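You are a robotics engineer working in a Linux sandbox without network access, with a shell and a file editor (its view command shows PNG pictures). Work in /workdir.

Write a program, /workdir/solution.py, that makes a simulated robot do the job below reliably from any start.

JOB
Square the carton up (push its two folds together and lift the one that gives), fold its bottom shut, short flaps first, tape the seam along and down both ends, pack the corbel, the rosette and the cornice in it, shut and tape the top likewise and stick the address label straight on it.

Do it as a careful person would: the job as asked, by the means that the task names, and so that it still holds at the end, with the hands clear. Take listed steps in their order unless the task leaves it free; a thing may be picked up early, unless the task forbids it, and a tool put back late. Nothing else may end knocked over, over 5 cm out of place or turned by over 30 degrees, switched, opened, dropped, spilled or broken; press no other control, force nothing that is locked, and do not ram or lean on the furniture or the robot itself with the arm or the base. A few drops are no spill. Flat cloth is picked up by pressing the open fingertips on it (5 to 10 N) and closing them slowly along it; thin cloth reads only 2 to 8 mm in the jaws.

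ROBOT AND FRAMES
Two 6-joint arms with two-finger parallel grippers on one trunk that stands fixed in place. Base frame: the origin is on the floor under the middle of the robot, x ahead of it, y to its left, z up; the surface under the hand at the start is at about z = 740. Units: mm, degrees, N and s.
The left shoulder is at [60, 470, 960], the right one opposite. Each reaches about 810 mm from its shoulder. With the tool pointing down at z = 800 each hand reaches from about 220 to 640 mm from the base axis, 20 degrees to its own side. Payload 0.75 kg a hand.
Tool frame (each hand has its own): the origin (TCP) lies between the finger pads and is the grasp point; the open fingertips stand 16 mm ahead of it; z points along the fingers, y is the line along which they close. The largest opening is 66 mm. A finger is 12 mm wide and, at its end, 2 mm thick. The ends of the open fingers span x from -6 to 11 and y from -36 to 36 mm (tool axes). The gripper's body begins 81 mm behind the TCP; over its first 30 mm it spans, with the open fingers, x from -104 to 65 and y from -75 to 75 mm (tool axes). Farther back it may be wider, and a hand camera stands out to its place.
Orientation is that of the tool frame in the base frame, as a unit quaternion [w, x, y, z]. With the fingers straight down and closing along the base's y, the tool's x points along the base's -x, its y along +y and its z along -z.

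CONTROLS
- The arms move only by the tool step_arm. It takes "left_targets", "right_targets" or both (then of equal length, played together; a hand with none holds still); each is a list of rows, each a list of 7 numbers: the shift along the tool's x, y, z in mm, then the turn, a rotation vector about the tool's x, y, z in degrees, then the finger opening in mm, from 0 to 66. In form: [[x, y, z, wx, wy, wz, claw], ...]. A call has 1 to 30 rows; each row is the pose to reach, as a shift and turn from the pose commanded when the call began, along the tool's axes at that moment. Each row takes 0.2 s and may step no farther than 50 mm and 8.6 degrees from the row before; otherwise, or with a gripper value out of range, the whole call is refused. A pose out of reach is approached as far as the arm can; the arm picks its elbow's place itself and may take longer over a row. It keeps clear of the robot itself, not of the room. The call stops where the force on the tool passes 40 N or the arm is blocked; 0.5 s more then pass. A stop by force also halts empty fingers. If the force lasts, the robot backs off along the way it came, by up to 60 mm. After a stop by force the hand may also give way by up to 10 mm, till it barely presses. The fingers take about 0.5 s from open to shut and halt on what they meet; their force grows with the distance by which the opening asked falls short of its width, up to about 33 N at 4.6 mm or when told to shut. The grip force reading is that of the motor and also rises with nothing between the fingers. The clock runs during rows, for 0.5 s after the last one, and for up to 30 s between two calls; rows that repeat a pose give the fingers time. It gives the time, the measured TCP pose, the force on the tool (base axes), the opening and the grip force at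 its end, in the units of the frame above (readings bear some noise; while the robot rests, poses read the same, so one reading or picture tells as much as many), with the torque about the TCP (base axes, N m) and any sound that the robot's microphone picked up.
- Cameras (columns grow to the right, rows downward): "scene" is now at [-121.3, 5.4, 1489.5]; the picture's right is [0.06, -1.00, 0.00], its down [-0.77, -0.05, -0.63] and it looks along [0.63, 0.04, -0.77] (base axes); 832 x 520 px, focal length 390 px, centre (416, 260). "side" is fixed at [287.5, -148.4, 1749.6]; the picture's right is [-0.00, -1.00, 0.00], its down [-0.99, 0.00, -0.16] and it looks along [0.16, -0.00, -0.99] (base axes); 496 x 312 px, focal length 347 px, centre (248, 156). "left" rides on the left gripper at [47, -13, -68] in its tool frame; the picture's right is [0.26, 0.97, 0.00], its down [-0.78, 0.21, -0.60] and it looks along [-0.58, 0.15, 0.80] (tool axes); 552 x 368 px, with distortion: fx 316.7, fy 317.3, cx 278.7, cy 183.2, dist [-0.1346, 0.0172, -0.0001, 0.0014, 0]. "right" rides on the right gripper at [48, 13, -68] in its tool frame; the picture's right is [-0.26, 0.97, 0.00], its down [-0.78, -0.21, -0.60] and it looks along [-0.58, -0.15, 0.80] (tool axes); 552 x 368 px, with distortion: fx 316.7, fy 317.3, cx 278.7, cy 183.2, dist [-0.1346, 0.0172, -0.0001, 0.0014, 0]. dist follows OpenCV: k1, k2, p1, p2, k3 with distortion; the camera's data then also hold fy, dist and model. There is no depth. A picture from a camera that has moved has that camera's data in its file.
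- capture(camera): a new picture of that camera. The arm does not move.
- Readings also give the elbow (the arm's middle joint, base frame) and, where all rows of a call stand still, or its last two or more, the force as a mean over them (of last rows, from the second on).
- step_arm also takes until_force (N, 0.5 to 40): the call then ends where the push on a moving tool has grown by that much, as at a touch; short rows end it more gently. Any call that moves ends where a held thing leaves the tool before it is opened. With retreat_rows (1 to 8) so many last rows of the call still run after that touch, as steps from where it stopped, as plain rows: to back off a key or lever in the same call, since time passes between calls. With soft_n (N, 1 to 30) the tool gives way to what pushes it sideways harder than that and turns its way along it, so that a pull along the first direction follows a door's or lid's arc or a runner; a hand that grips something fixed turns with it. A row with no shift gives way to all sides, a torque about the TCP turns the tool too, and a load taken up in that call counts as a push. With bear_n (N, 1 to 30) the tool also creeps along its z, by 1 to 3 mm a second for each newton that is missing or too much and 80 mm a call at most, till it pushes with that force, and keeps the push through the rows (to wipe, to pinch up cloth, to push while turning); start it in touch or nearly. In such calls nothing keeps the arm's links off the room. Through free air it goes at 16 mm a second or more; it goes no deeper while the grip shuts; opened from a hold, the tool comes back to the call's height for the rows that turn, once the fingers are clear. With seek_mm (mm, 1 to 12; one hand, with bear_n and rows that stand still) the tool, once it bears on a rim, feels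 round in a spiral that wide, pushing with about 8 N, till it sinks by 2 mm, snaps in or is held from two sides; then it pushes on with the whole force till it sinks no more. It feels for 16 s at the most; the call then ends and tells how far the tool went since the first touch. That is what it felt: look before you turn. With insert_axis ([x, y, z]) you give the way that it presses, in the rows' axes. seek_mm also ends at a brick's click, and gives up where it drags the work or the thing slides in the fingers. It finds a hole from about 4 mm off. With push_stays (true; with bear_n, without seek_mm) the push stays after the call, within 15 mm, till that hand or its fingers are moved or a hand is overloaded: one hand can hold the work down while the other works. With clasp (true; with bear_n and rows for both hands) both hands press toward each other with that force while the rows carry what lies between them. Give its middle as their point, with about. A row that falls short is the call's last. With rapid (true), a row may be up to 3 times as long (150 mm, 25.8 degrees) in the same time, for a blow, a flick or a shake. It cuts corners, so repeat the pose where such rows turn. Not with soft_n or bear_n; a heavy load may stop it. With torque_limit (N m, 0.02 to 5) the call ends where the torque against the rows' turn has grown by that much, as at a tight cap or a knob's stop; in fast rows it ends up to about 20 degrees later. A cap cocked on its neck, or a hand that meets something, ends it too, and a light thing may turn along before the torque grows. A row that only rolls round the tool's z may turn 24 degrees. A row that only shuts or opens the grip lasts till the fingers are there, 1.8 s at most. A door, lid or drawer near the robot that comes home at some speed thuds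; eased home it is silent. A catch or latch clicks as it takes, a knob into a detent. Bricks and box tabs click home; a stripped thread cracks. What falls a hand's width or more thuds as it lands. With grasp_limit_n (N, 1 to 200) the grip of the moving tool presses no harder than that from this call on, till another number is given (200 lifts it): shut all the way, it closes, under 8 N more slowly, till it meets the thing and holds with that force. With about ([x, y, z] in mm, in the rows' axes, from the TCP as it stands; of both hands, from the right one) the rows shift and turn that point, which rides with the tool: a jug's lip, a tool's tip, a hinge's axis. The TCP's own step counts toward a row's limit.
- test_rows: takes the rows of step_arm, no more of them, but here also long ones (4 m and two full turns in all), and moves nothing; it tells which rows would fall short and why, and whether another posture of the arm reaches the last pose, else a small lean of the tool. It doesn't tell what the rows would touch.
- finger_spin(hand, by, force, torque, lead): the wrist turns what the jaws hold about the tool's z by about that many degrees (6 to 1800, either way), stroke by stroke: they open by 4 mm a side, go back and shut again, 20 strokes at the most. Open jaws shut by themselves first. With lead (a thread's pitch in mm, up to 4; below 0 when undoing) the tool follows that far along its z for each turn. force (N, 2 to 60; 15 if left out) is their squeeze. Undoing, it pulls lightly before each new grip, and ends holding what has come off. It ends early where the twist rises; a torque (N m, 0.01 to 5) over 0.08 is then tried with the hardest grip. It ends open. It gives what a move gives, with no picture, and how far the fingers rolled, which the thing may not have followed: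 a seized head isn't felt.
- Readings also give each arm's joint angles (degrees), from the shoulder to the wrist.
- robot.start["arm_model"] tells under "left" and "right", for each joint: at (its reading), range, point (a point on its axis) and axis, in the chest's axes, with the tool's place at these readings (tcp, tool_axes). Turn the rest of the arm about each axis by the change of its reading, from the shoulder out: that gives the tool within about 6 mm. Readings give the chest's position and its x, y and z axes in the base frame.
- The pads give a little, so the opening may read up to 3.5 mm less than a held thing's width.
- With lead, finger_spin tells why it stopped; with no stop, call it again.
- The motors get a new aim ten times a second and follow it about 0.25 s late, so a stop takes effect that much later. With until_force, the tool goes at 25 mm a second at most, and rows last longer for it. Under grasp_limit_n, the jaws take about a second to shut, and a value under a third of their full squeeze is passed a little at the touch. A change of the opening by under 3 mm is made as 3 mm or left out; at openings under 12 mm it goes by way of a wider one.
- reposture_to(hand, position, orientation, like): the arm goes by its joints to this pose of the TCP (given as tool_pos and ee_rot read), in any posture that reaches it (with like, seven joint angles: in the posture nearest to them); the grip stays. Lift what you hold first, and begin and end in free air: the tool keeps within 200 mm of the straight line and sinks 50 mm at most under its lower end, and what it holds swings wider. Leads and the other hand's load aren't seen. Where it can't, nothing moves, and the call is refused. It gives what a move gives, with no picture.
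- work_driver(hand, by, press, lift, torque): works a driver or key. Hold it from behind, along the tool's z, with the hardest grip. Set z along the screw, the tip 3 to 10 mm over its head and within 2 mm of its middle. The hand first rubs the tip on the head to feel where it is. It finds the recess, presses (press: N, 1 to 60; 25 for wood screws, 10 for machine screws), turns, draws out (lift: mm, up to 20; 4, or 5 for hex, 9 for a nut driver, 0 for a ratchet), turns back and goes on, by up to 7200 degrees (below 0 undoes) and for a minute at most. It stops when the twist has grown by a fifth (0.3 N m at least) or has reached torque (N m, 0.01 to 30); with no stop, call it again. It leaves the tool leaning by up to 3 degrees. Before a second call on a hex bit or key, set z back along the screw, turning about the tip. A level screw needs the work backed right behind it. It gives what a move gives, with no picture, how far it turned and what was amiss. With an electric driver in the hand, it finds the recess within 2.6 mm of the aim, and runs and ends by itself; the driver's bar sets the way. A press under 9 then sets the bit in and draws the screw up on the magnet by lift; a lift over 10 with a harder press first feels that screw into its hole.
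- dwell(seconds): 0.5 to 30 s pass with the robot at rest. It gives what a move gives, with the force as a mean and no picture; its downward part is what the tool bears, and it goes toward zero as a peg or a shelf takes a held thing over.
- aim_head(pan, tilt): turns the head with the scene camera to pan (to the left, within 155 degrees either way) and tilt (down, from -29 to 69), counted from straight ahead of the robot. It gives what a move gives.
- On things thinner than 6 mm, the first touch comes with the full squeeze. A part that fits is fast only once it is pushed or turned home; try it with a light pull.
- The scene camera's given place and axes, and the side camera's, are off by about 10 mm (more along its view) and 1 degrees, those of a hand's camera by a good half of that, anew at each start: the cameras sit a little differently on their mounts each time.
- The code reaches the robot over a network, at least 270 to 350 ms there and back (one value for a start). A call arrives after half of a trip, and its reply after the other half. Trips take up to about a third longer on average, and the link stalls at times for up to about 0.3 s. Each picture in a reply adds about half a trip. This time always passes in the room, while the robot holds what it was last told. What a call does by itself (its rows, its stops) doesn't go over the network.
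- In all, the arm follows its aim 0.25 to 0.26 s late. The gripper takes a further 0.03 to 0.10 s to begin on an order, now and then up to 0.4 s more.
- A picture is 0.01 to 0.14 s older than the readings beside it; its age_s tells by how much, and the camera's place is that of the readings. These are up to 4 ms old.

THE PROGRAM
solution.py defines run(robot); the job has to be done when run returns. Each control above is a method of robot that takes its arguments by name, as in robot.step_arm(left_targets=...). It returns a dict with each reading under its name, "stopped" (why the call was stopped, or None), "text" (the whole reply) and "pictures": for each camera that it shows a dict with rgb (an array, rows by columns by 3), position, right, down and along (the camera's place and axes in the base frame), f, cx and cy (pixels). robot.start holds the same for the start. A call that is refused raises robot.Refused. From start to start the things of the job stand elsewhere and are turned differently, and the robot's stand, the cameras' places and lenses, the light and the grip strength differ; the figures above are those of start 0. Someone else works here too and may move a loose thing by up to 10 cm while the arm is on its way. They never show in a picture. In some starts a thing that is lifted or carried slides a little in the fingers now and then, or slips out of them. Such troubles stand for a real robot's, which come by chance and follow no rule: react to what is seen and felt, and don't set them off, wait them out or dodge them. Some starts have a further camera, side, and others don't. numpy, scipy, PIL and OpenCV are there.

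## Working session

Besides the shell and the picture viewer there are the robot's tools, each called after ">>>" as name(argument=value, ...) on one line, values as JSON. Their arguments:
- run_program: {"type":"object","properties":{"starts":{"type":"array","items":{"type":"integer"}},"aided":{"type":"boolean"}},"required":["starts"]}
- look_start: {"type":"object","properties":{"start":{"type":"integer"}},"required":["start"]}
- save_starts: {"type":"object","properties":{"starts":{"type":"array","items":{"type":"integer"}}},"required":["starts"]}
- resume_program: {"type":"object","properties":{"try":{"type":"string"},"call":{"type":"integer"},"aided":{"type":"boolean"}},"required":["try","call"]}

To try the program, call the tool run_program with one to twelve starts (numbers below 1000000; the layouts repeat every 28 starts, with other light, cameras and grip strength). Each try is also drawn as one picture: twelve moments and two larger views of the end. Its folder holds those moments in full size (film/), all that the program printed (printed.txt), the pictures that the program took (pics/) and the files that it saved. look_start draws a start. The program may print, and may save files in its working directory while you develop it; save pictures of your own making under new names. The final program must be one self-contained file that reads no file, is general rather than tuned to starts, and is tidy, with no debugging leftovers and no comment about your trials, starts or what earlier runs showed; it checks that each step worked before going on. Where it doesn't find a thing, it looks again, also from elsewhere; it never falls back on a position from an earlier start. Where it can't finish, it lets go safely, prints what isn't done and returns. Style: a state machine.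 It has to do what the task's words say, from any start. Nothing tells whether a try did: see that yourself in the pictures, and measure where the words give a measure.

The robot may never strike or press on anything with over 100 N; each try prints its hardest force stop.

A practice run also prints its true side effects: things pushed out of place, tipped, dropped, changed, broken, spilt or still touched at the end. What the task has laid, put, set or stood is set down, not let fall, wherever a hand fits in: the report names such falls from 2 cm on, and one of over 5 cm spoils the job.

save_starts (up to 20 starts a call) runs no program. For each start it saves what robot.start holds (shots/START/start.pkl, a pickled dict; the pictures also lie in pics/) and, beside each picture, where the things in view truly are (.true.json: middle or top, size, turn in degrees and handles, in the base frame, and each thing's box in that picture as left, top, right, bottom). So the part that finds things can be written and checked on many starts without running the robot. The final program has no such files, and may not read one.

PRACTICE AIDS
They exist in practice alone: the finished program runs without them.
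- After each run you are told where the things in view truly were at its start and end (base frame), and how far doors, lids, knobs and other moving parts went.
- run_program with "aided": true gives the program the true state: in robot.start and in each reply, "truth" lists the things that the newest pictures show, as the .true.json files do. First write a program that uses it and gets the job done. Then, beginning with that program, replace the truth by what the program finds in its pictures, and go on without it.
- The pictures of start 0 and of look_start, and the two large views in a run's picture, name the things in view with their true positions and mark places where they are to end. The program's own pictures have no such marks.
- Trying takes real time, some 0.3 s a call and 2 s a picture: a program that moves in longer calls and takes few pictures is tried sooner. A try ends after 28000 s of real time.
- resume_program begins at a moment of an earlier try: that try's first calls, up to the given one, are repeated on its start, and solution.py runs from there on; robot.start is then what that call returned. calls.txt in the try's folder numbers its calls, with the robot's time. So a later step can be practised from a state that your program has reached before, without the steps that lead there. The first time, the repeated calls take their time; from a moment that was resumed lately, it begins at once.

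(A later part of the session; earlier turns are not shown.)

View /workdir/tmp/m1.png

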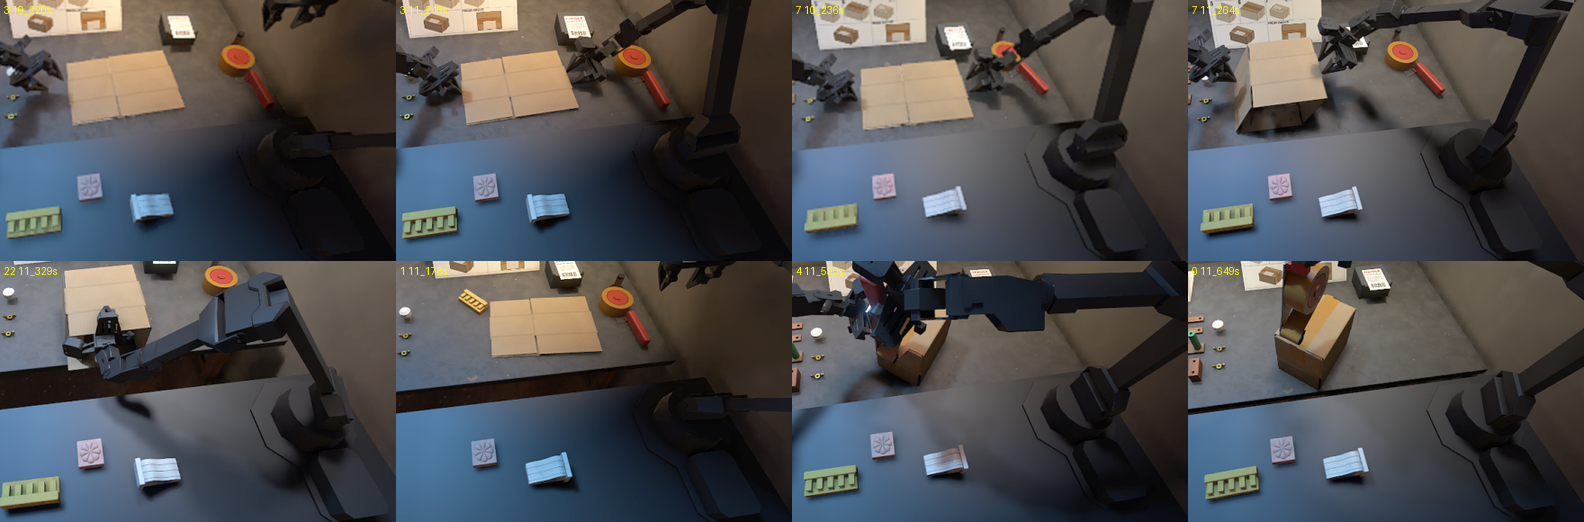

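```bash
cd /workdir; wc -l src/*.py; cat src/job.py
```

```text
    36 src/cam.py
   176 src/dev.py
   225 src/eyes.py
   226 src/fit.py
   359 src/job.py
   321 src/job2.py
   152 src/job3.py
   166 src/kin.py
   255 src/rig.py
    59 src/shapes.py
    80 src/space.py
   107 src/ways.py
  2162 total


REST = {"left": tip((330, 400, 1030), aim(-10, 10)), "right": tip((330, -490, 1030), aim(0, 10))}
HEIGHT = {"carton": TABLE, "gun": TABLE + 29, "cornice": TABLE, "rosette": TABLE, "corbel": TABLE, "label": TABLE + 75}
SLOT = {"corbel": (0, -130), "rosette": (55, 0), "cornice": (0, 115)}
WIDTH = {"corbel": 42.0, "rosette": 52.0, "cornice": 44.0}
SHIFTS = {"corbel": (0, -14, 14, -26), "rosette": (0, -10), "cornice": (0, -18, 18, -34)}
PRESS_SPOT = {"corbel": (21, 0, 26), "rosette": (0, 0, 21), "cornice": (0, 6, 33)}
# For packing each piece: the grasp's shift and lean, the fingertips' place along the carton and under its rim, their tilt.
PACKING = {"corbel": (24, 14, 48, -60, 14), "rosette": (21, 12, -3, -70, 0), "cornice": (37, 26, -3, -63, 0)}
LYING = pose(np.zeros(3), np.c_[-EY, EZ, -EX])
CAMERA_STAND = pose(vec(30, 0, -85))
GUN_DROOP, GUN_HEEL = 42, vec(13, 0, -29)
GUN_GRASP, GUN_HOLD = pose(vec(-192, 32, 1)), pose(vec(-195, 32, -3), from_rotvec(vec(1, -47, -3)) @ aim(180))


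class Grasp:
    """A way to take a piece by its long sides: from which end, how far along it, and how askew, leant and tilted."""

    def __init__(self, hand, end, shift, askew, lean, tilt):
        self.hand, self.end, self.shift, self.askew, self.lean, self.tilt = hand, end, shift, askew, lean, tilt
        self.height = 6.0 + 32 * abs(cs(tilt)[1]) + 0.04 * lean
        self.cost = abs(askew) / 2.5 + abs(lean - 12) / 7 + abs(tilt) / 1.2 + abs(shift) / 9

    def on(self, place):
        s, n = self.shift * vec(*cs(self.end))
        return Frame(place).tip(s, n, self.height, self.end + self.askew, self.lean, 0, self.tilt)

    def holding(self, foot, heading):
        """The tool's pose with the piece standing level at foot, the fingers leaning toward heading."""
        return Frame(placed(*foot, heading)).tip(self.shift, 0, self.height, 0, self.lean)

    def parking(self, name):
        return self.holding(vec(*SLOT[name], DECK), -90 * SIDE[self.hand])


def over_deck(arm, T):
    """A pose raised as far as the robot keeps its fingers from its own deck."""
    return raised(T, max(0.0, DECK + 8 - tip_of(arm.as_read(T))[2])) if T[0, 3] < 190 else T


class Job:
    """The state machine: each state does a step, checks it and names the next state."""

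    def __init__(self, robot):
        self.rig = Rig(robot)
        self.eyes = Eyes(self.rig)
        self.ways = Ways(self.rig, self.eyes)
        self.left, self.right = self.rig.left, self.rig.right
        self.state, self.failures, self.packed = "survey", {}, []
        self.gun_home = self.gun_hold = self.label_grasp = None

    def step(self):
        try:
            self.state = getattr(self, self.state)()
        except Trouble as trouble:
            self.failures[self.state] = self.failures.get(self.state, 0) + 1
            raise

    # Looking

    def rest(self, *hands):
        for hand in hands or SIDE:
            if gap(self.rig.arms[hand].want, REST[hand])[0] > 30:
                self.ways.transit(hand, REST[hand], grip=66, within=8)

    def view_from(self, hand, point, back=190.0, height=950.0):
        """Holds a hand's camera where it overlooks a point."""
        heading = bearing(hand, point)
        radius = np.clip(np.hypot(*(point - shoulder(hand))[:2]) - back, 230, 470)
        self.ways.transit(hand, tip((*(shoulder(hand)[:2] + radius * vec(*cs(heading))), height), aim(heading, 14)), grip=66, within=8)

    def vantages(self):
        """Takes one picture of the table after another, from ever other places."""
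        self.rest()
        for pan, tilt in ((-8, 53), (-25, 48), (10, 48)):
            self.rig.robot.aim_head(pan=pan, tilt=tilt)
            yield self.eyes.glance("scene")
        self.rig.robot.aim_head(pan=-8, tilt=53)
        for hand, point in (("right", (560, -450)), ("right", (480, -150)), ("left", (520, 0)), ("left", (300, 0))):
            self.view_from(hand, vec(*point, TABLE), 260, 1000)
            yield self.eyes.glance(hand)
            self.rest()

    def find(self, *names):
        missing = list(names)
        for name in names:
            self.eyes.forget(name)
        for _ in self.vantages():
            missing = [name for name in missing if not (self.eyes.search(name, HEIGHT[name])
                                                        or name in ITEMS and self.eyes.search(name, DECK))]
            if not missing:
                return
        raise Trouble("cannot find the " + ", the ".join(missing))

    def survey(self):
        for hand in SIDE:
            if not self.eyes.calibrate(hand, Camera(self.rig.robot.start["pictures"][hand])):
                self.rest(hand)
                self.eyes.calibrate(hand, self.rig.look(hand))
        self.find(*SOUGHT)
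        for hand in SIDE:
            self.view_from(hand, self.eyes.places["carton"][:3, 3])
            if "carton" not in self.eyes.look(hand, *SOUGHT):
                raise Trouble("the carton is not where it was seen")
            self.rest(hand)
        self.eyes.look("scene", *SOUGHT)
        self.gun_home = Frame(self.eyes.places["gun"]).T
        self.ways.edge = Chart(self.eyes.view, TABLE, [ROBOT_DECK]).near_edge()
        self.ways.back = max([self.ways.edge + 465] + [self.eyes.places[name][0, 3] + 70 for name in ITEMS])
        return "clear_table"

    # Handling the pieces

    def choose_grasp(self, name, place, hands, shifts, leans, usable):
        grasps = [Grasp(*g) for g in itertools.product(hands, range(0, 360, 90 if name == "rosette" else 180), shifts,
                                                       (0, -7, 7, -14, 14), leans, (0, -6, 6))]
        solids = self.ways.obstacles(None, name)
        for grasp in sorted(grasps, key=lambda g: g.cost):
            T, arm = grasp.on(place), self.rig.arms[grasp.hand]
            if at_ease(arm, T) and at_ease(arm, T @ CAMERA_STAND) and usable(grasp):
                poses = [T, T @ pose(-40 * EZ), T @ CAMERA_STAND]
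                if self.ways.room(grasp.hand, poses, 66, solids[1:]).min() > 5 \
                        and self.ways.room(grasp.hand, [T], 66, solids[:1], False)[0] > 12:
                    return grasp
        return None

    def sight(self, hand, name, stand):
        """Brings a hand to the pose that stand gives for a thing's place, and makes sure of that place from there."""
        for _ in range(3):
            self.ways.transit(hand, stand(self.eyes.places[name]), grip=66, within=4)
            if not self.eyes.look(hand, name):
                break
            if gap(self.rig.arms[hand].at, stand(self.eyes.places[name]))[0] < 25:
                return True
        self.find(name)
        return False

    def take(self, name, grasp):
        """Picks a piece up; False if it turns out to be elsewhere."""
        rig, hand, arm = self.rig, grasp.hand, self.rig.arms[grasp.hand]
        if not self.sight(hand, name, lambda place: grasp.on(place) @ CAMERA_STAND):
            return False
        rig.go(**{hand: grasp.on(self.eyes.places[name]) @ pose(vec(5, 0, -48))}, speed=100, within=3)
        self.eyes.look(hand, name)
        T = over_deck(arm, grasp.on(self.eyes.places[name]))
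        rig.go(**{hand: T @ pose(-30 * EZ)}, speed=80, within=1)
        stop = rig.move(**{hand: T}, speed=60, hold=1, may_stop=True) or (inv(arm.at) @ T)[2, 3] > 7
        if not stop:
            rig.settle(hand, within=3, rounds=2)
        if stop or not WIDTH[name] - 6 < rig.fingers(hand, 0) < WIDTH[name] + 8:
            rig.fingers(hand, 66)
            rig.move(**{hand: arm.want @ pose(-60 * EZ)}, speed=80)
            raise Trouble(f"the grip missed the {name}")
        hold = inv(grasp.holding(np.zeros(3), grasp.end))
        arm.cargo, arm.load = apply(hold, np.vstack([s.corners for s in ITEMS[name].solids])), 1.0
        self.eyes.forget(name)
        rig.go(**{hand: lifted(arm, arm.want, 45)}, speed=100, within=9)
        return True

    def put(self, hand, T):
        """Sets what a hand holds down at T, coming from above."""
        arm = self.rig.arms[hand]
        self.rig.go(**{hand: raised(T, 14)}, speed=90)
        self.rig.move(**{hand: over_deck(arm, T)}, speed=40, hold=1)
        arm.cargo, arm.load = np.zeros((0, 3)), 0.0
        self.rig.fingers(hand, 66)

    def park(self, name, grasp):
        hand, foot, heading = grasp.hand, vec(*SLOT[name], DECK), -90 * SIDE[grasp.hand]
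        T = grasp.parking(name)
        self.ways.transit(hand, lifted(self.rig.arms[hand], T, 55), within=9)
        if self.rig.arms[hand].opening < WIDTH[name] - 8:
            raise Trouble(f"the {name} slipped out")
        self.put(hand, T)
        self.eyes.expect(name, placed(*foot, heading - grasp.end), lying(5, 4))
        self.rig.go(**{hand: [T @ pose(-50 * EZ), T @ CAMERA_STAND]}, speed=120, within=9)
        if not self.eyes.look(hand, name):
            self.find(name)

    def parking_grasp(self, name, place):
        return self.choose_grasp(name, place, SIDE, SHIFTS[name], range(2, 45, 6),
                                 lambda grasp: at_ease(self.rig.arms[grasp.hand], grasp.parking(name)))

    def draw_near(self, name):
        """Drags a piece that no grasp reaches, with the fingertips on its top, to where one does."""
        place, solids = self.eyes.places[name], self.ways.obstacles(None, name)
        spot = apply(place, PRESS_SPOT[name])
        for lean, hand in itertools.product(range(14, 51, 6), SIDE):
            arm, stand = self.rig.arms[hand], inv(place) @ tip(spot, aim(bearing(hand, spot), lean))
            if at_ease(arm, place @ stand) and self.ways.room(hand, [place @ stand], 66, solids)[0] > 8:
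                break
        else:
            raise Trouble(f"the {name} is out of reach")
        if not self.sight(hand, name, lambda place: place @ stand @ CAMERA_STAND):
            return
        place, corners = self.eyes.places[name], np.vstack([s.corners for s in ITEMS[name].solids]) + 4 * EZ

        def worth(way):
            room = clearance(np.array([apply(place, corners) + way * u for u in (0.3, 0.6, 1)]), solids[1:]).min()
            if room < 0 or not at_ease(arm, shifted(place @ stand, way)):
                return min(room, 0) - 100
            grasp = self.parking_grasp(name, shifted(place, way))
            return 0.3 * min(room, 15) - (grasp.cost if grasp else 30 + 0.1 * way[0])
        way = max((d * vec(*cs(a), 0) for d in (45, 85) for a in range(100, 261, 20)), key=worth)
        T = place @ stand
        self.rig.go(**{hand: T @ pose(-20 * EZ)}, grips={hand: 0 if name == "corbel" else 20}, speed=100)
        self.rig.bear({hand: [T, shifted(T, way)]}, 5)
        self.eyes.expect(name, shifted(place, 0.8 * way), lying(15, 14))
        self.rig.go(**{hand: raised(arm.want, 20)}, within=9)
        self.rig.go(**{hand: arm.want @ CAMERA_STAND}, grips={hand: 66}, within=9)
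        if not self.eyes.look(hand, name):
            self.find(name)

    def clear_table(self):
        """Stands the pieces on the robot's deck, out of the carton's way."""
        waiting = [name for name in ITEMS if self.eyes.places[name][2, 3] < DECK - 20]
        if not waiting:
            return "lay_out"
        grasps = {name: self.parking_grasp(name, self.eyes.places[name]) for name in waiting}
        name = min(waiting, key=lambda name: grasps[name].cost if grasps[name] else 99)
        if grasps[name] is None:
            self.rest()
            self.draw_near(name)
        else:
            self.rest(self.rig.other(grasps[name].hand).hand)
            if self.take(name, grasps[name]):
                self.park(name, grasps[name])
        return "clear_table"

    # Squaring the carton up

    def lane(self):
        """How far to the left the carton has to be for the right hand to fit between it and the tape gun."""
        return np.clip(max(s.corners[:, 1].max() for s in GUN.at(self.eyes.places["gun"])) + 318, -125, -85)

    def lay_out(self):
        """Slides the flat carton, under the fingertips of both hands, to where there is room round it."""
        rig, eyes = self.rig, self.eyes
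        self.rest()
        if "carton" not in eyes.look("scene", "carton", "gun", "label"):
            self.find("carton")
        feeder, y = FEEDER.moved(eyes.places["label"]).corners, self.lane()
        x = min(440, feeder[:, 0].min() - 138) if feeder[:, 1].max() > y - 195 else 440
        start, goal = eyes.places["carton"], placed(max(x, self.ways.edge + 90), y, TABLE, 0)
        if gap(start, goal)[0] < 18 and gap(start, goal)[1] < 6:
            return "square_up"
        middle = placed(min(start[0, 3], goal[0, 3]), y, TABLE, 0)
        places = [start] + dense([start, middle, goal], 12, 2)
        spots = {"left": vec(0, 140, 9), "right": vec(0, -110, 10.5)}
        paths = {hand: [easiest(rig.arms[hand], apply(T, spots[hand])) for T in places] for hand in SIDE}
        for hand in SIDE:
            self.ways.transit(hand, paths[hand][0] @ pose(-20 * EZ), grip=30)
        rig.bear(paths, 6)
        rig.move(raised(self.left.want, 60), raised(self.right.want, 60))
        eyes.expect("carton", goal, lying(15, 5))
        return "lay_out"

    def square_up(self):
        """Pushes the two folds together, lifts the right one till it gives, and carries it up over its wall."""
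        rig, left, right = self.rig, self.left, self.right
        stands = {"left": lambda place, n, z: Frame(place).tip(0, 183 + n, z, -90, 38, -90),
                  "right": lambda place, n, z: Frame(place).tip(0, -183.5 - n, 3 + z, 90, 40)}
        places = {}
        for hand, stand in stands.items():
            if not self.sight(hand, "carton", lambda place: stand(place, 35, 60)):
                return "lay_out"
            places[hand] = self.eyes.places["carton"]
        rig.go(*[stands[hand](places[hand], 11, 14) for hand in SIDE], grips={"left": 0, "right": 50}, speed=80)
        for hand in SIDE:
            rig.touch(hand, stands[hand](places[hand], 11, 3), (0, 0, -2), 15)
        across = Frame(places["left"]).vector(0, 1, 0)
        left.push, right.push = -4 * across - 3 * EZ, 4 * across - EZ
        rig.move(shifted(left.want, -11 * across), shifted(right.want, 11 * across), speed=25, hold=2)
        anchor, fold, held = left.want, tip_of(right.at), right.want[:3, :3]
        span = np.linalg.norm(fold - tip_of(left.at))
        for angle, force in ((0, 6), (4, 6), (8, 6), (12, 7), (12, 10), (12, 13), (13, 16), (14, 19), (15, 22)):
            c, s = cs(angle)
            right.push = force * (c * across - s * EZ)
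            left.push = -right.push - 3 * EZ
            rig.move(anchor, tip(fold + 2 * across + span * ((1 - c) * across + s * EZ) - 2 * EZ, held), speed=40, hold=2,
                     may_stop=True)
            if np.linalg.norm(tip_of(right.at) - tip_of(left.at)) < span - 9:
                break
        else:
            raise Trouble("the fold does not give")
        hinge = fold + 150 * across - 4 * EZ
        for angle in (45, 60, 75, 87):
            c, s = cs(angle)
            right.push = 5 * unit((210 + 150 * c) * across - 150 * s * EZ)
            left.push = -right.push * (1, 1, 0) - 2 * EZ
            rig.move(anchor, tip(hinge + 150 * (s * EZ - c * across), held), speed=40)
        right.push, left.push = 3 * across - 12 * EZ, np.zeros(3)
        rig.move(anchor, right.want, hold=2)
        place = Frame(places["left"]).T
        place[:2, 3] = (tip_of(left.at) - 108 * across)[:2]
        rig.move(left=[shifted(anchor, 25 * across + 25 * EZ), shifted(anchor, 50 * across + 110 * EZ)], speed=70)
        self.eyes.expect("carton", raised(place, 76.5) @ LYING, lying(4, 2), carton(UPRIGHT, UPRIGHT, 1))
        if not self.eyes.look("scene", "carton"):
            raise Trouble("the carton has not opened")
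        return "wedge"

    def wedge(self):
        """Folds the first short bottom flap part way in, so that the carton cannot fall flat again."""
        rig, place = self.rig, self.eyes.places["carton"]
        heading = heading_of(place) + 90

        def finger(angle, off):
            d, z = swing(angle, 55, off)
            return tip(apply(place, (d - 106.5, 10, 44 + z)), aim(heading - 25 + angle / 7, 72))
        fold = [finger(angle, 3) for angle in range(0, 91, 15)]
        self.ways.transit("left", raised(finger(0, 45), 50), grip=0)
        rig.go(finger(0, 25))
        self.eyes.glance("left")
        rig.move(fold, speed=60, hold=1)
        rig.move(fold[-2:1:-1] + [finger(20, 30), raised(finger(0, 45), 60)], speed=90)
        self.right.push = np.zeros(3)
        away = Frame(place).vector(1, 0, 0)
        rig.move(right=[shifted(self.right.want, 40 * away + 20 * EZ), shifted(self.right.want, 90 * away + 90 * EZ)], speed=60)
        self.eyes.expect("carton", shifted(place, 8 * away), lying(6, 3), carton((40, 0, 0, 0), UPRIGHT, 7))
        self.rest("left")
        if not self.eyes.look("scene", "carton"):
            raise Trouble("the carton has not stayed open")
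        return "stand_up"

    def bench(self, y, heading, height):
        """A place to work on the carton, swung round the left shoulder as far as the table's edge requires."""
        root = pose(shoulder("left"))
        for angle in range(15):
            place = root @ placed(0, 0, 0, angle) @ inv(root) @ placed(378, y, TABLE + height, heading)
            if place[0, 3] > self.ways.edge + 85:
                break
        return place

    def stand_up(self):
        """Pinches the wall that lies on top at its bottom flap and stands the carton on its other end."""
        rig, right = self.rig, self.right

        def pinch(place, back=0.0):
            lean = 90 - min(18.0, 0.25 * back)
            return tip(apply(place, (9, 75.5 + 0.12 * max(back - 80, 0), 36 + back)), aim(heading_of(place) + 90, lean, -90))
        self.ways.transit("right", pinch(self.eyes.places["carton"], 120), grip=66, within=4)
        self.eyes.align("right", "carton")
        place, goal = self.eyes.places["carton"], self.bench(-85, -65, 124)
        rig.go(right=pinch(place, 105), speed=80)
        rig.go(right=[pinch(place, back) for back in (75, 50, 25, 0)], speed=80, grips={"right": 50})
        rig.fingers("right", 0)
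        start, end = tip_of(right.want), apply(goal, (9, 75.5, 36))
        h0, h1 = heading_of(place) + 90, heading_of(goal) + 90
        path = [tip(start + (end - start) * u + (70 * math.sin(math.pi * u) ** 0.6 + 15 * u) * EZ,
                    aim(h0 + (h1 - h0) * u, 90 * np.clip(1.125 - u / 0.8, 0, 1), -90)) for u in np.linspace(0, 0.999, 21)[1:]]
        right.load = 0.9
        rig.go(right=path, speed=100)
        rig.touch("right", tip(end + 3 * EZ, aim(h1, 0, -90)), (0, 0, -1.5))
        right.load = 0.0
        self.eyes.expect("carton", goal, lying(6, 3))
        if not self.eyes.look("scene", "carton"):
            raise Trouble("the carton does not stand")
        return "crease_first"
```

```bash
cd /workdir; cat src/job2.py
```

```text
    # Folding an end shut

    def rim(self):
        """Coordinates on the carton, from the level of its upper hinges."""
        return Frame(self.eyes.places["carton"], 48)

    def see_carton(self, upper=None, lower=None, doubt=(3, 2)):
        """Makes sure that the carton stands about where it was left, and with its flaps as they are meant to be."""
        eyes = self.eyes
        if upper:
            eyes.shapes["carton"] = carton(upper, lower)
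        eyes.loosen("carton", lying(*doubt, 0.1))
        if not eyes.look("scene", "carton"):
            raise Trouble("the carton is not as it should be")

    def swing_carton(self, goal, by):
        """Lifts the carton a little by the wall that the right hand pinches, turns it and sets it down at goal."""
        rig, start = self.rig, Frame(self.eyes.places["carton"]).T
        hold, by = inv(start) @ self.right.want, by + wrap(heading_of(goal) - heading_of(start), 180)
        path = [placed(*(start[:3, 3] + u * (goal - start)[:3, 3] * (1, 1, 0)), heading_of(start) + u * by) @ hold
                for u in np.linspace(0, 1, math.ceil(abs(by) / 7) + 2)]
        self.right.push = np.zeros(3)
        rig.go(right=[raised(T, 13) for T in path], speed=120, within=3)
        rig.touch("right", raised(path[-1], 2), (0, 0, -1.5))
        self.eyes.expect("carton", goal, lying(5, 3))

    def crease(self, n, squaring):
        """Folds the near short flap in with the left hand and nips it against its wall, so that it stays shut."""
        rig, left, right = self.rig, self.left, self.right

        def straddle(inward, z):
            return self.rim().tip(inward - 105, n, z, 0, 15, 90)

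        def folding(angle, radius, off):
            inward, z = swing(angle, radius, off)
            return straddle(inward - 34, z - 13)
        self.ways.transit("left", folding(0, 70, 45), grip=66, within=4)
        rig.go(folding(0, 50, 28))
        for angles in ((15, 30, 45), (60, 75, 90)):
            c, s = cs(angles[-1])
            left.push, right.push = 2.5 * self.rim().vector(c, 0, -s), self.rim().vector(-squaring, 0, 0)
            rig.move([folding(angle, 46, 3) for angle in angles], right.want, speed=60)
        left.push, right.push = -2 * EZ, np.zeros(3)
        rig.move(straddle(9, -35), right.want, speed=50)
        rig.fingers("left", 16)
        return [straddle(9, -35), straddle(9, 15), straddle(-50, 60), straddle(-75, 70)]

    def let_go(self, hand, way, opening=66):
        self.rig.arms[hand].push = np.zeros(3)
        self.rig.fingers(hand, opening)
        self.rig.move(**{hand: way}, speed=100)

    def crease_first(self):
        self.let_go("left", self.crease(-25, 2))
        self.swing_carton(self.bench(-85, -65, 124), -180)
        self.see_carton((0, 90, 0, 0), UPRIGHT)
        return "crease_second"

    def crease_second(self):
        self.let_go("left", self.crease(15, 1))
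        self.swing_carton(self.bench(-125, -41, 124), 0)
        self.see_carton((90, 90, 0, 0), UPRIGHT)
        return "fold_bottom"

    def fold_far_flap(self):
        """Folds the farther long flap down with the left hand, and holds it."""
        rig, left = self.rig, self.left

        def folding(angle, radius, off):
            inward, z = swing(angle, radius, off)
            return self.rim().tip(-60, 75 - inward, z, 0, 32, 0, -15)
        self.ways.transit("left", folding(0, 95, 55), grip=0, within=4)
        self.eyes.align("left", "carton")
        rig.go(folding(0, 60, 30))
        force = 5.0
        for angles in ((0, 15), (30,), (45,), (60,), (75, 90)):
            c, s = cs(angles[-1])
            left.push = force * self.rim().vector(0, -c, -s)
            rig.move([folding(angle, 59 - angle / 15, 5) for angle in angles], speed=60)
            force = np.clip(force + 0.15 * self.rim().vector(0, 1, 0) @ (tip_of(left.at) - tip_of(left.want)), 4, 9)
        left.push = -10 * EZ
        rig.move(left.want, hold=2)

    def fold_near_flap(self, rim):
        """Folds the nearer long flap down with the right hand; the left one then takes both flaps over."""
        rig, left, right = self.rig, self.left, self.right

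        def folding(angle, radius, off):
            inward, z = swing(angle, radius, off)
            return rim.tip(60, inward - 50, z, -90, 0, -90)
        rig.move(right=folding(0, 52, 12), speed=80)
        for angles in ((15, 30), (45, 60), (75, 90)):
            c, s = cs(angles[-1])
            right.push = 2.8 * rim.vector(0, c, -s)
            rig.move(right=[folding(angle, 50, 3) for angle in angles], speed=60)
        right.push = -8 * EZ
        rig.move(right=right.want, hold=2)
        left.push = np.zeros(3)
        rig.move(self.rim().tip(-60, 15, 18, 0, 32), speed=60)
        rig.go(self.rim().tip(-60, 0, 15, 0, 32), grips={"left": 56})
        rig.press("left", self.rim().tip(-60, 0, 5, 0, 32), 10)
        right.push = np.zeros(3)
        rig.go(right=shifted(right.want, rim.vector(30, 0, 60)), within=9)

    def fold_bottom(self):
        self.fold_far_flap()
        rim = self.rim()
        rim.T = shifted(rim.T, rim.vector(0, apply(inv(rim.T), tip_of(self.right.at))[1] + 76.5, 0))
        self.let_go("right", rim.tip(40, -76, 50, -90, 0, -90), 50)
        self.fold_near_flap(rim)
        self.eyes.shapes["carton"] = carton(SHUT, UPRIGHT)
        self.rest("right")
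        self.see_carton(doubt=(5, 3))
        return "tape_bottom"

    # Taping

    def gun_arc(self, home):
        """The tool's poses as it tips the lying gun up about its roller: first pivoting in the fingers, then with them."""
        def poses(askew):
            place = home @ placed(*GUN_GRASP[:3, 3], askew) @ pose(-GUN_GRASP[:3, 3])
            for angle in (0, 8, 16, 25, 34, GUN_DROOP, 52, 61, 70):
                held = min(angle, GUN_DROOP)
                x, y, z = [(GUN_HEEL + turn(EY, a) @ (GUN_GRASP[:3, 3] - GUN_HEEL))[k] for k, a in enumerate((held, held, angle))]
                yield place @ pose(vec(x, y, z + 0.15 * (angle - held)), turn(EY, angle - held) @ aim(180))
        for askew in sorted(range(-18, 19, 2), key=abs):
            path = list(poses(askew))
            read = [self.right.as_read(T) for T in [raised(path[0], 110)] + path]
            if follow("right", read, posture("right", read[0]))[0] > 2.5:
                return path
        raise Trouble("the tape gun is out of reach")

    def take_gun(self):
        """Picks the gun up by its handle, so that it hangs from the fingers at the angle for taping."""
        rig, right, eyes = self.rig, self.right, self.eyes
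        if not any(self.sight("right", "gun", lambda place: raised(self.gun_arc(Frame(place).T)[0], 110)) for _ in range(3)):
            raise Trouble("the tape gun does not stay put")
        path = self.gun_arc(Frame(eyes.places["gun"]).T)
        rig.go(right=raised(path[0], 35), speed=100, grips={"right": 56})
        rig.go(right=path[0], speed=80, within=3)
        if not 17 < rig.fingers("right", 0, grasp_limit_n=16) < 30:
            raise Trouble("the grip missed the tape gun")
        eyes.forget("gun")
        right.load = 1.5
        rig.move(right=path[1:6], speed=80, hold=1)
        rig.fingers("right", 0, grasp_limit_n=200)
        self.gun_hold, right.load, right.cargo = GUN_HOLD, 3.0, apply(inv(GUN_HOLD), np.vstack([s.corners for s in GUN.solids]))
        rig.move(right=path[6:] + [raised(path[-1], 40)], speed=100)

    def hold_gun(self, place):
        self.gun_hold = inv(place) @ self.right.at
        self.right.point = inv(self.gun_hold)[:3, 3]

    def see_gun(self, doubt, sure, *sources):
        """Whether the gun shows in the right hand; it is then known better how it sits there.

        The roller's place is taken as known along the direction sure.
        """
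        eyes, right = self.eyes, self.right
        place, sure = right.at @ inv(self.gun_hold), np.r_[sure, 0, 0, 0]
        spread = lever(place[:3, 3] - right.at[:3, 3]) @ along(right.at[:3, :3]) @ np.diag(doubt * vec(1, 0.7, 1, 1.2, 1.4, 1.2))
        P = spread @ spread.T
        eyes.expect("gun", place, P - np.outer(P @ sure, P @ sure) / (sure @ P @ sure + 2))
        seen = [name for source in sources for name in eyes.look(source, "carton", "gun")]
        self.hold_gun(eyes.places.pop("gun"))
        return "gun" in seen

    def tape(self):
        """Rolls the tape up the far end, along the seam and down the near end, and tears it off."""
        rig, left, right, lag = self.rig, self.left, self.right, np.zeros(3)

        def gun(s, z, pitch):
            """The roller at a point over the seam; the gun is canted so that pressing keeps it against the hand."""
            c, k = cs(pitch)
            axes = np.c_[(k, 0, -c), (c, 0, k), (0, -1, 0)] @ turn(EY, np.interp(pitch, (-30, 20, 60), (0, 2, 4)))
            return self.rim().T @ pose(vec(s, 0, 3 + z) - lag, axes) @ self.gun_hold

        def roller():
            return apply(inv(self.rim().T) @ right.at, right.point) - 3 * EZ

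        def roll(push, *stations, **options):
            right.push, rig.sounds = self.rim().vector(*push), []
            rig.move(right=[gun(*station) for station in stations], **options)
            DEV_gun(self, self.rim(), roller(), stations[-1])
            return rig.sounds

        def correct(shift):
            self.hold_gun(shifted(right.at @ inv(self.gun_hold), self.rim().vector(*shift)))

        def feel(push, station):
            """Bears on a face, which tells by how much the gun gives in the fingers."""
            roll(push, station, speed=40, hold=2)
            way = vec(1, 0, -0.5) if push[0] < 0 else unit(push)
            correct(way * np.clip((vec(station[0], 0, station[1]) - roller()) @ push / (way @ push), -20, 20))
            lag[1] = np.clip(lag[1] + 0.5 * roller()[1], -15, 15)

        def steer(sure):
            """Looks how far the roller is beside the seam."""
            before = roller()
            self.see_gun(2.5, self.rim().vector(*sure), "scene", "left")
            correct((before - roller()) * (1, 0, 1))

        def lay(push, start, end):
            """Rolls along a face; where that pays no tape out, again and harder."""
            for more in (1.0, 1.25, 1.5):
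                feel(more * vec(*push), start)
                if "rip" in roll(more * vec(*push), start, end, speed=40):
                    return
            raise Trouble("the tape does not stick")

        def over_edge(push, stations):
            """Rolls on till the face ends and the roller gives way to the push."""
            for station in stations:
                roll(push, station, speed=40, hold=1)
                if (roller() - vec(station[0], 0, station[1])) @ unit(push) > (15 if push[0] else 8):
                    return station
            raise Trouble("the roller does not come over the edge")
        self.take_gun()
        self.ways.transit("right", gun(150, 22, -28), within=3)
        if not self.see_gun(4, np.zeros(3), "scene", "left"):
            raise Trouble("the tape gun is not in the hand")
        rig.go(right=gun(140, -27, -30))
        feel((-3.5, 0, 0), (121, -30, -30))
        steer(EX)
        lay((-5.5, 0, 0), (121, -30, -30), (121, -6, -30))
        height = over_edge((-5.5, 0, 0), [(121, z, -32) for z in range(7, 41, 7)])[1]
        roll((0, 0, 0), (92, height, -28), speed=180)
        roll((0, 0, 0), (92, 20, 0), speed=100)
        feel((0, 0, -3.5), (90, 11, 0))
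        steer(EZ)
        lay((0, 0, -5), (88, 11, 0), (40, 11, -6))
        left.push = np.zeros(3)
        rig.move(self.rim().tip(-60, 0, 28, 0, 32), speed=60)
        rig.go([self.rim().tip(-60, 50, 30, 0, 32), self.rim().tip(-55, 52, 30, -50, 55)], grips={"left": 0})
        rig.press("left", self.rim().tip(-55, 52, 13, -50, 55), 13)
        for start, end in itertools.pairwise([(40, 11, -6), (0, 11, 6), (-42, 11, 12), (-82, 11, 18)]):
            lay((0, 0, -5), start, end)
        feel((0, 0, -5), (-82, 11, 18))
        over_edge((0, 0, -5), [(s, 11, 20) for s in range(-98, -150, -9)])
        correct((-121 - roller()[0], 0, 0))
        lag[:] = 0
        roll((0, 0, 0), (-128, 0, 25), (-132, 0, 55), (-132, -20, 62), speed=70)
        rig.settle("right", within=4, rounds=2)
        steer(EX)
        roll((0, 0, 0), (-130, -20, 62), speed=70)
        feel((3.5, 0, 0), (-121, -20, 62))
        lay((5.5, 0, 0), (-121, -20, 62), (-121, -42, 62))
        roll((5.5, 0, 0), (-121, -54, 62), speed=40, hold=1)
        if roller()[2] > -35:
            raise Trouble("the roller has not come down the end")
        roll((0, 0, 0), (-135, -55, 55), (-170, 10, 20), (-140, 90, 0), speed=60)
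        left.push, right.point = np.zeros(3), np.zeros(3)
        rig.move([raised(left.want, 15), shifted(left.want, self.rim().vector(-30, 90, 70))], speed=100)
        self.rest("left")
        self.put_gun_back()

    def put_gun_back(self):
        rig, right = self.rig, self.right
        self.eyes.relax("right")
        path = self.gun_arc(self.gun_home)[::-1]
        self.ways.transit("right", raised(path[0], 40), within=4)
        rig.move(right=path[:4], speed=100)
        right.load, right.cargo = 1.5, np.zeros((0, 3))
        rig.move(right=path[4:], speed=60, hold=1, grasp_limit_n=16)
        right.load = 0.0
        rig.fingers("right", 56, grasp_limit_n=200)
        rig.go(right=raised(right.want, 110), grips={"right": 66}, within=9)
        self.eyes.expect("gun", self.gun_home, lying(8, 6))
        if not self.eyes.look("right", "gun"):
            self.find("gun")

    def tape_bottom(self):
        self.tape()
        self.rest()
        self.see_carton(doubt=(8, 4))
        return "turn_over"

    # Turning the carton over

    def turn_over(self):
        """Clasps the carton by its ends, brings it square to the robot and turns it over between the hands."""
        rig, left, right = self.rig, self.left, self.right

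        def clasp(middle, heading, lean, roll=0.0, half=108.0):
            ends, half = Frame(placed(*middle, heading)), half + 5 * cs(lean)[0]
            return ends.tip(-half, 0, 0, 0, lean, roll), ends.tip(half, 0, 0, 180, lean, -roll)

        def carry(force, *stations, **options):
            way = vec(*cs(stations[-1][1]), 0)
            left.push, right.push = force * way, -force * way
            rig.move(*zip(*[clasp(*station) for station in stations]), **options)

        def stands():
            return self.rim().point(0, 0, -51), self.rim().heading
        for hand, T in zip(SIDE, clasp(stands()[0] + 90 * EZ, stands()[1], 35, 0, 175)):
            self.ways.transit(hand, T, grip=66, within=4)
            self.eyes.align(hand, "carton")
        (start, heading), goal = stands(), vec(max(395, self.ways.edge + 85), self.lane(), TABLE + 121)
        rig.go(*clasp(start, heading, 35, 0, 125))
        carry(5, (start, heading, 35), speed=30)
        for part in np.split(np.linspace(0, 1, 13)[1:], 3):
            carry(5, *[(start + (goal - start) * u, heading + (-90 - heading) * u, 35) for u in part], speed=60)
        carry(0, (goal, -90, 35, 0, 125))
        self.eyes.expect("carton", placed(*goal[:2], TABLE + 124, -90), lying(14, 4))
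        self.see_carton()
        start, heading = stands()
        rig.go(*zip(*[clasp(start + 30 * EZ, heading, lean, roll, 140) for lean, roll in
                      ((50, 0), (70, 0), (70, -45), (70, -90), (70, -135), (70, -180))]))
        rig.go(*clasp(start, heading, 70, -180, 123))
        carry(8, (start, heading, 70, -180), speed=30)
        top, low = vec(*goal[:2], 925), vec(*goal[:2], TABLE + 53)
        carry(8, (start + 30 * EZ, heading, 70, -180), (top, -90, 90, -180), speed=80)
        carry(8, *[(top, -90, 90, roll) for roll in range(-170, 1, 10)], speed=130)
        carry(8, (top, -90, 70), (low + 15 * EZ, -90, 70), speed=80)
        carry(8, (low, -90, 70), speed=30)
        carry(0, (low + 5 * EZ, -90, 70, 0, 126), speed=60)
        rig.go(*clasp(low + 150 * EZ, -90, 60, 0, 160), within=9)
        self.eyes.expect("carton", placed(*low[:2], TABLE + 51, -90), lying(10, 4), carton(UPRIGHT, SHUT))
        self.see_carton()
        return "to_bench"
```

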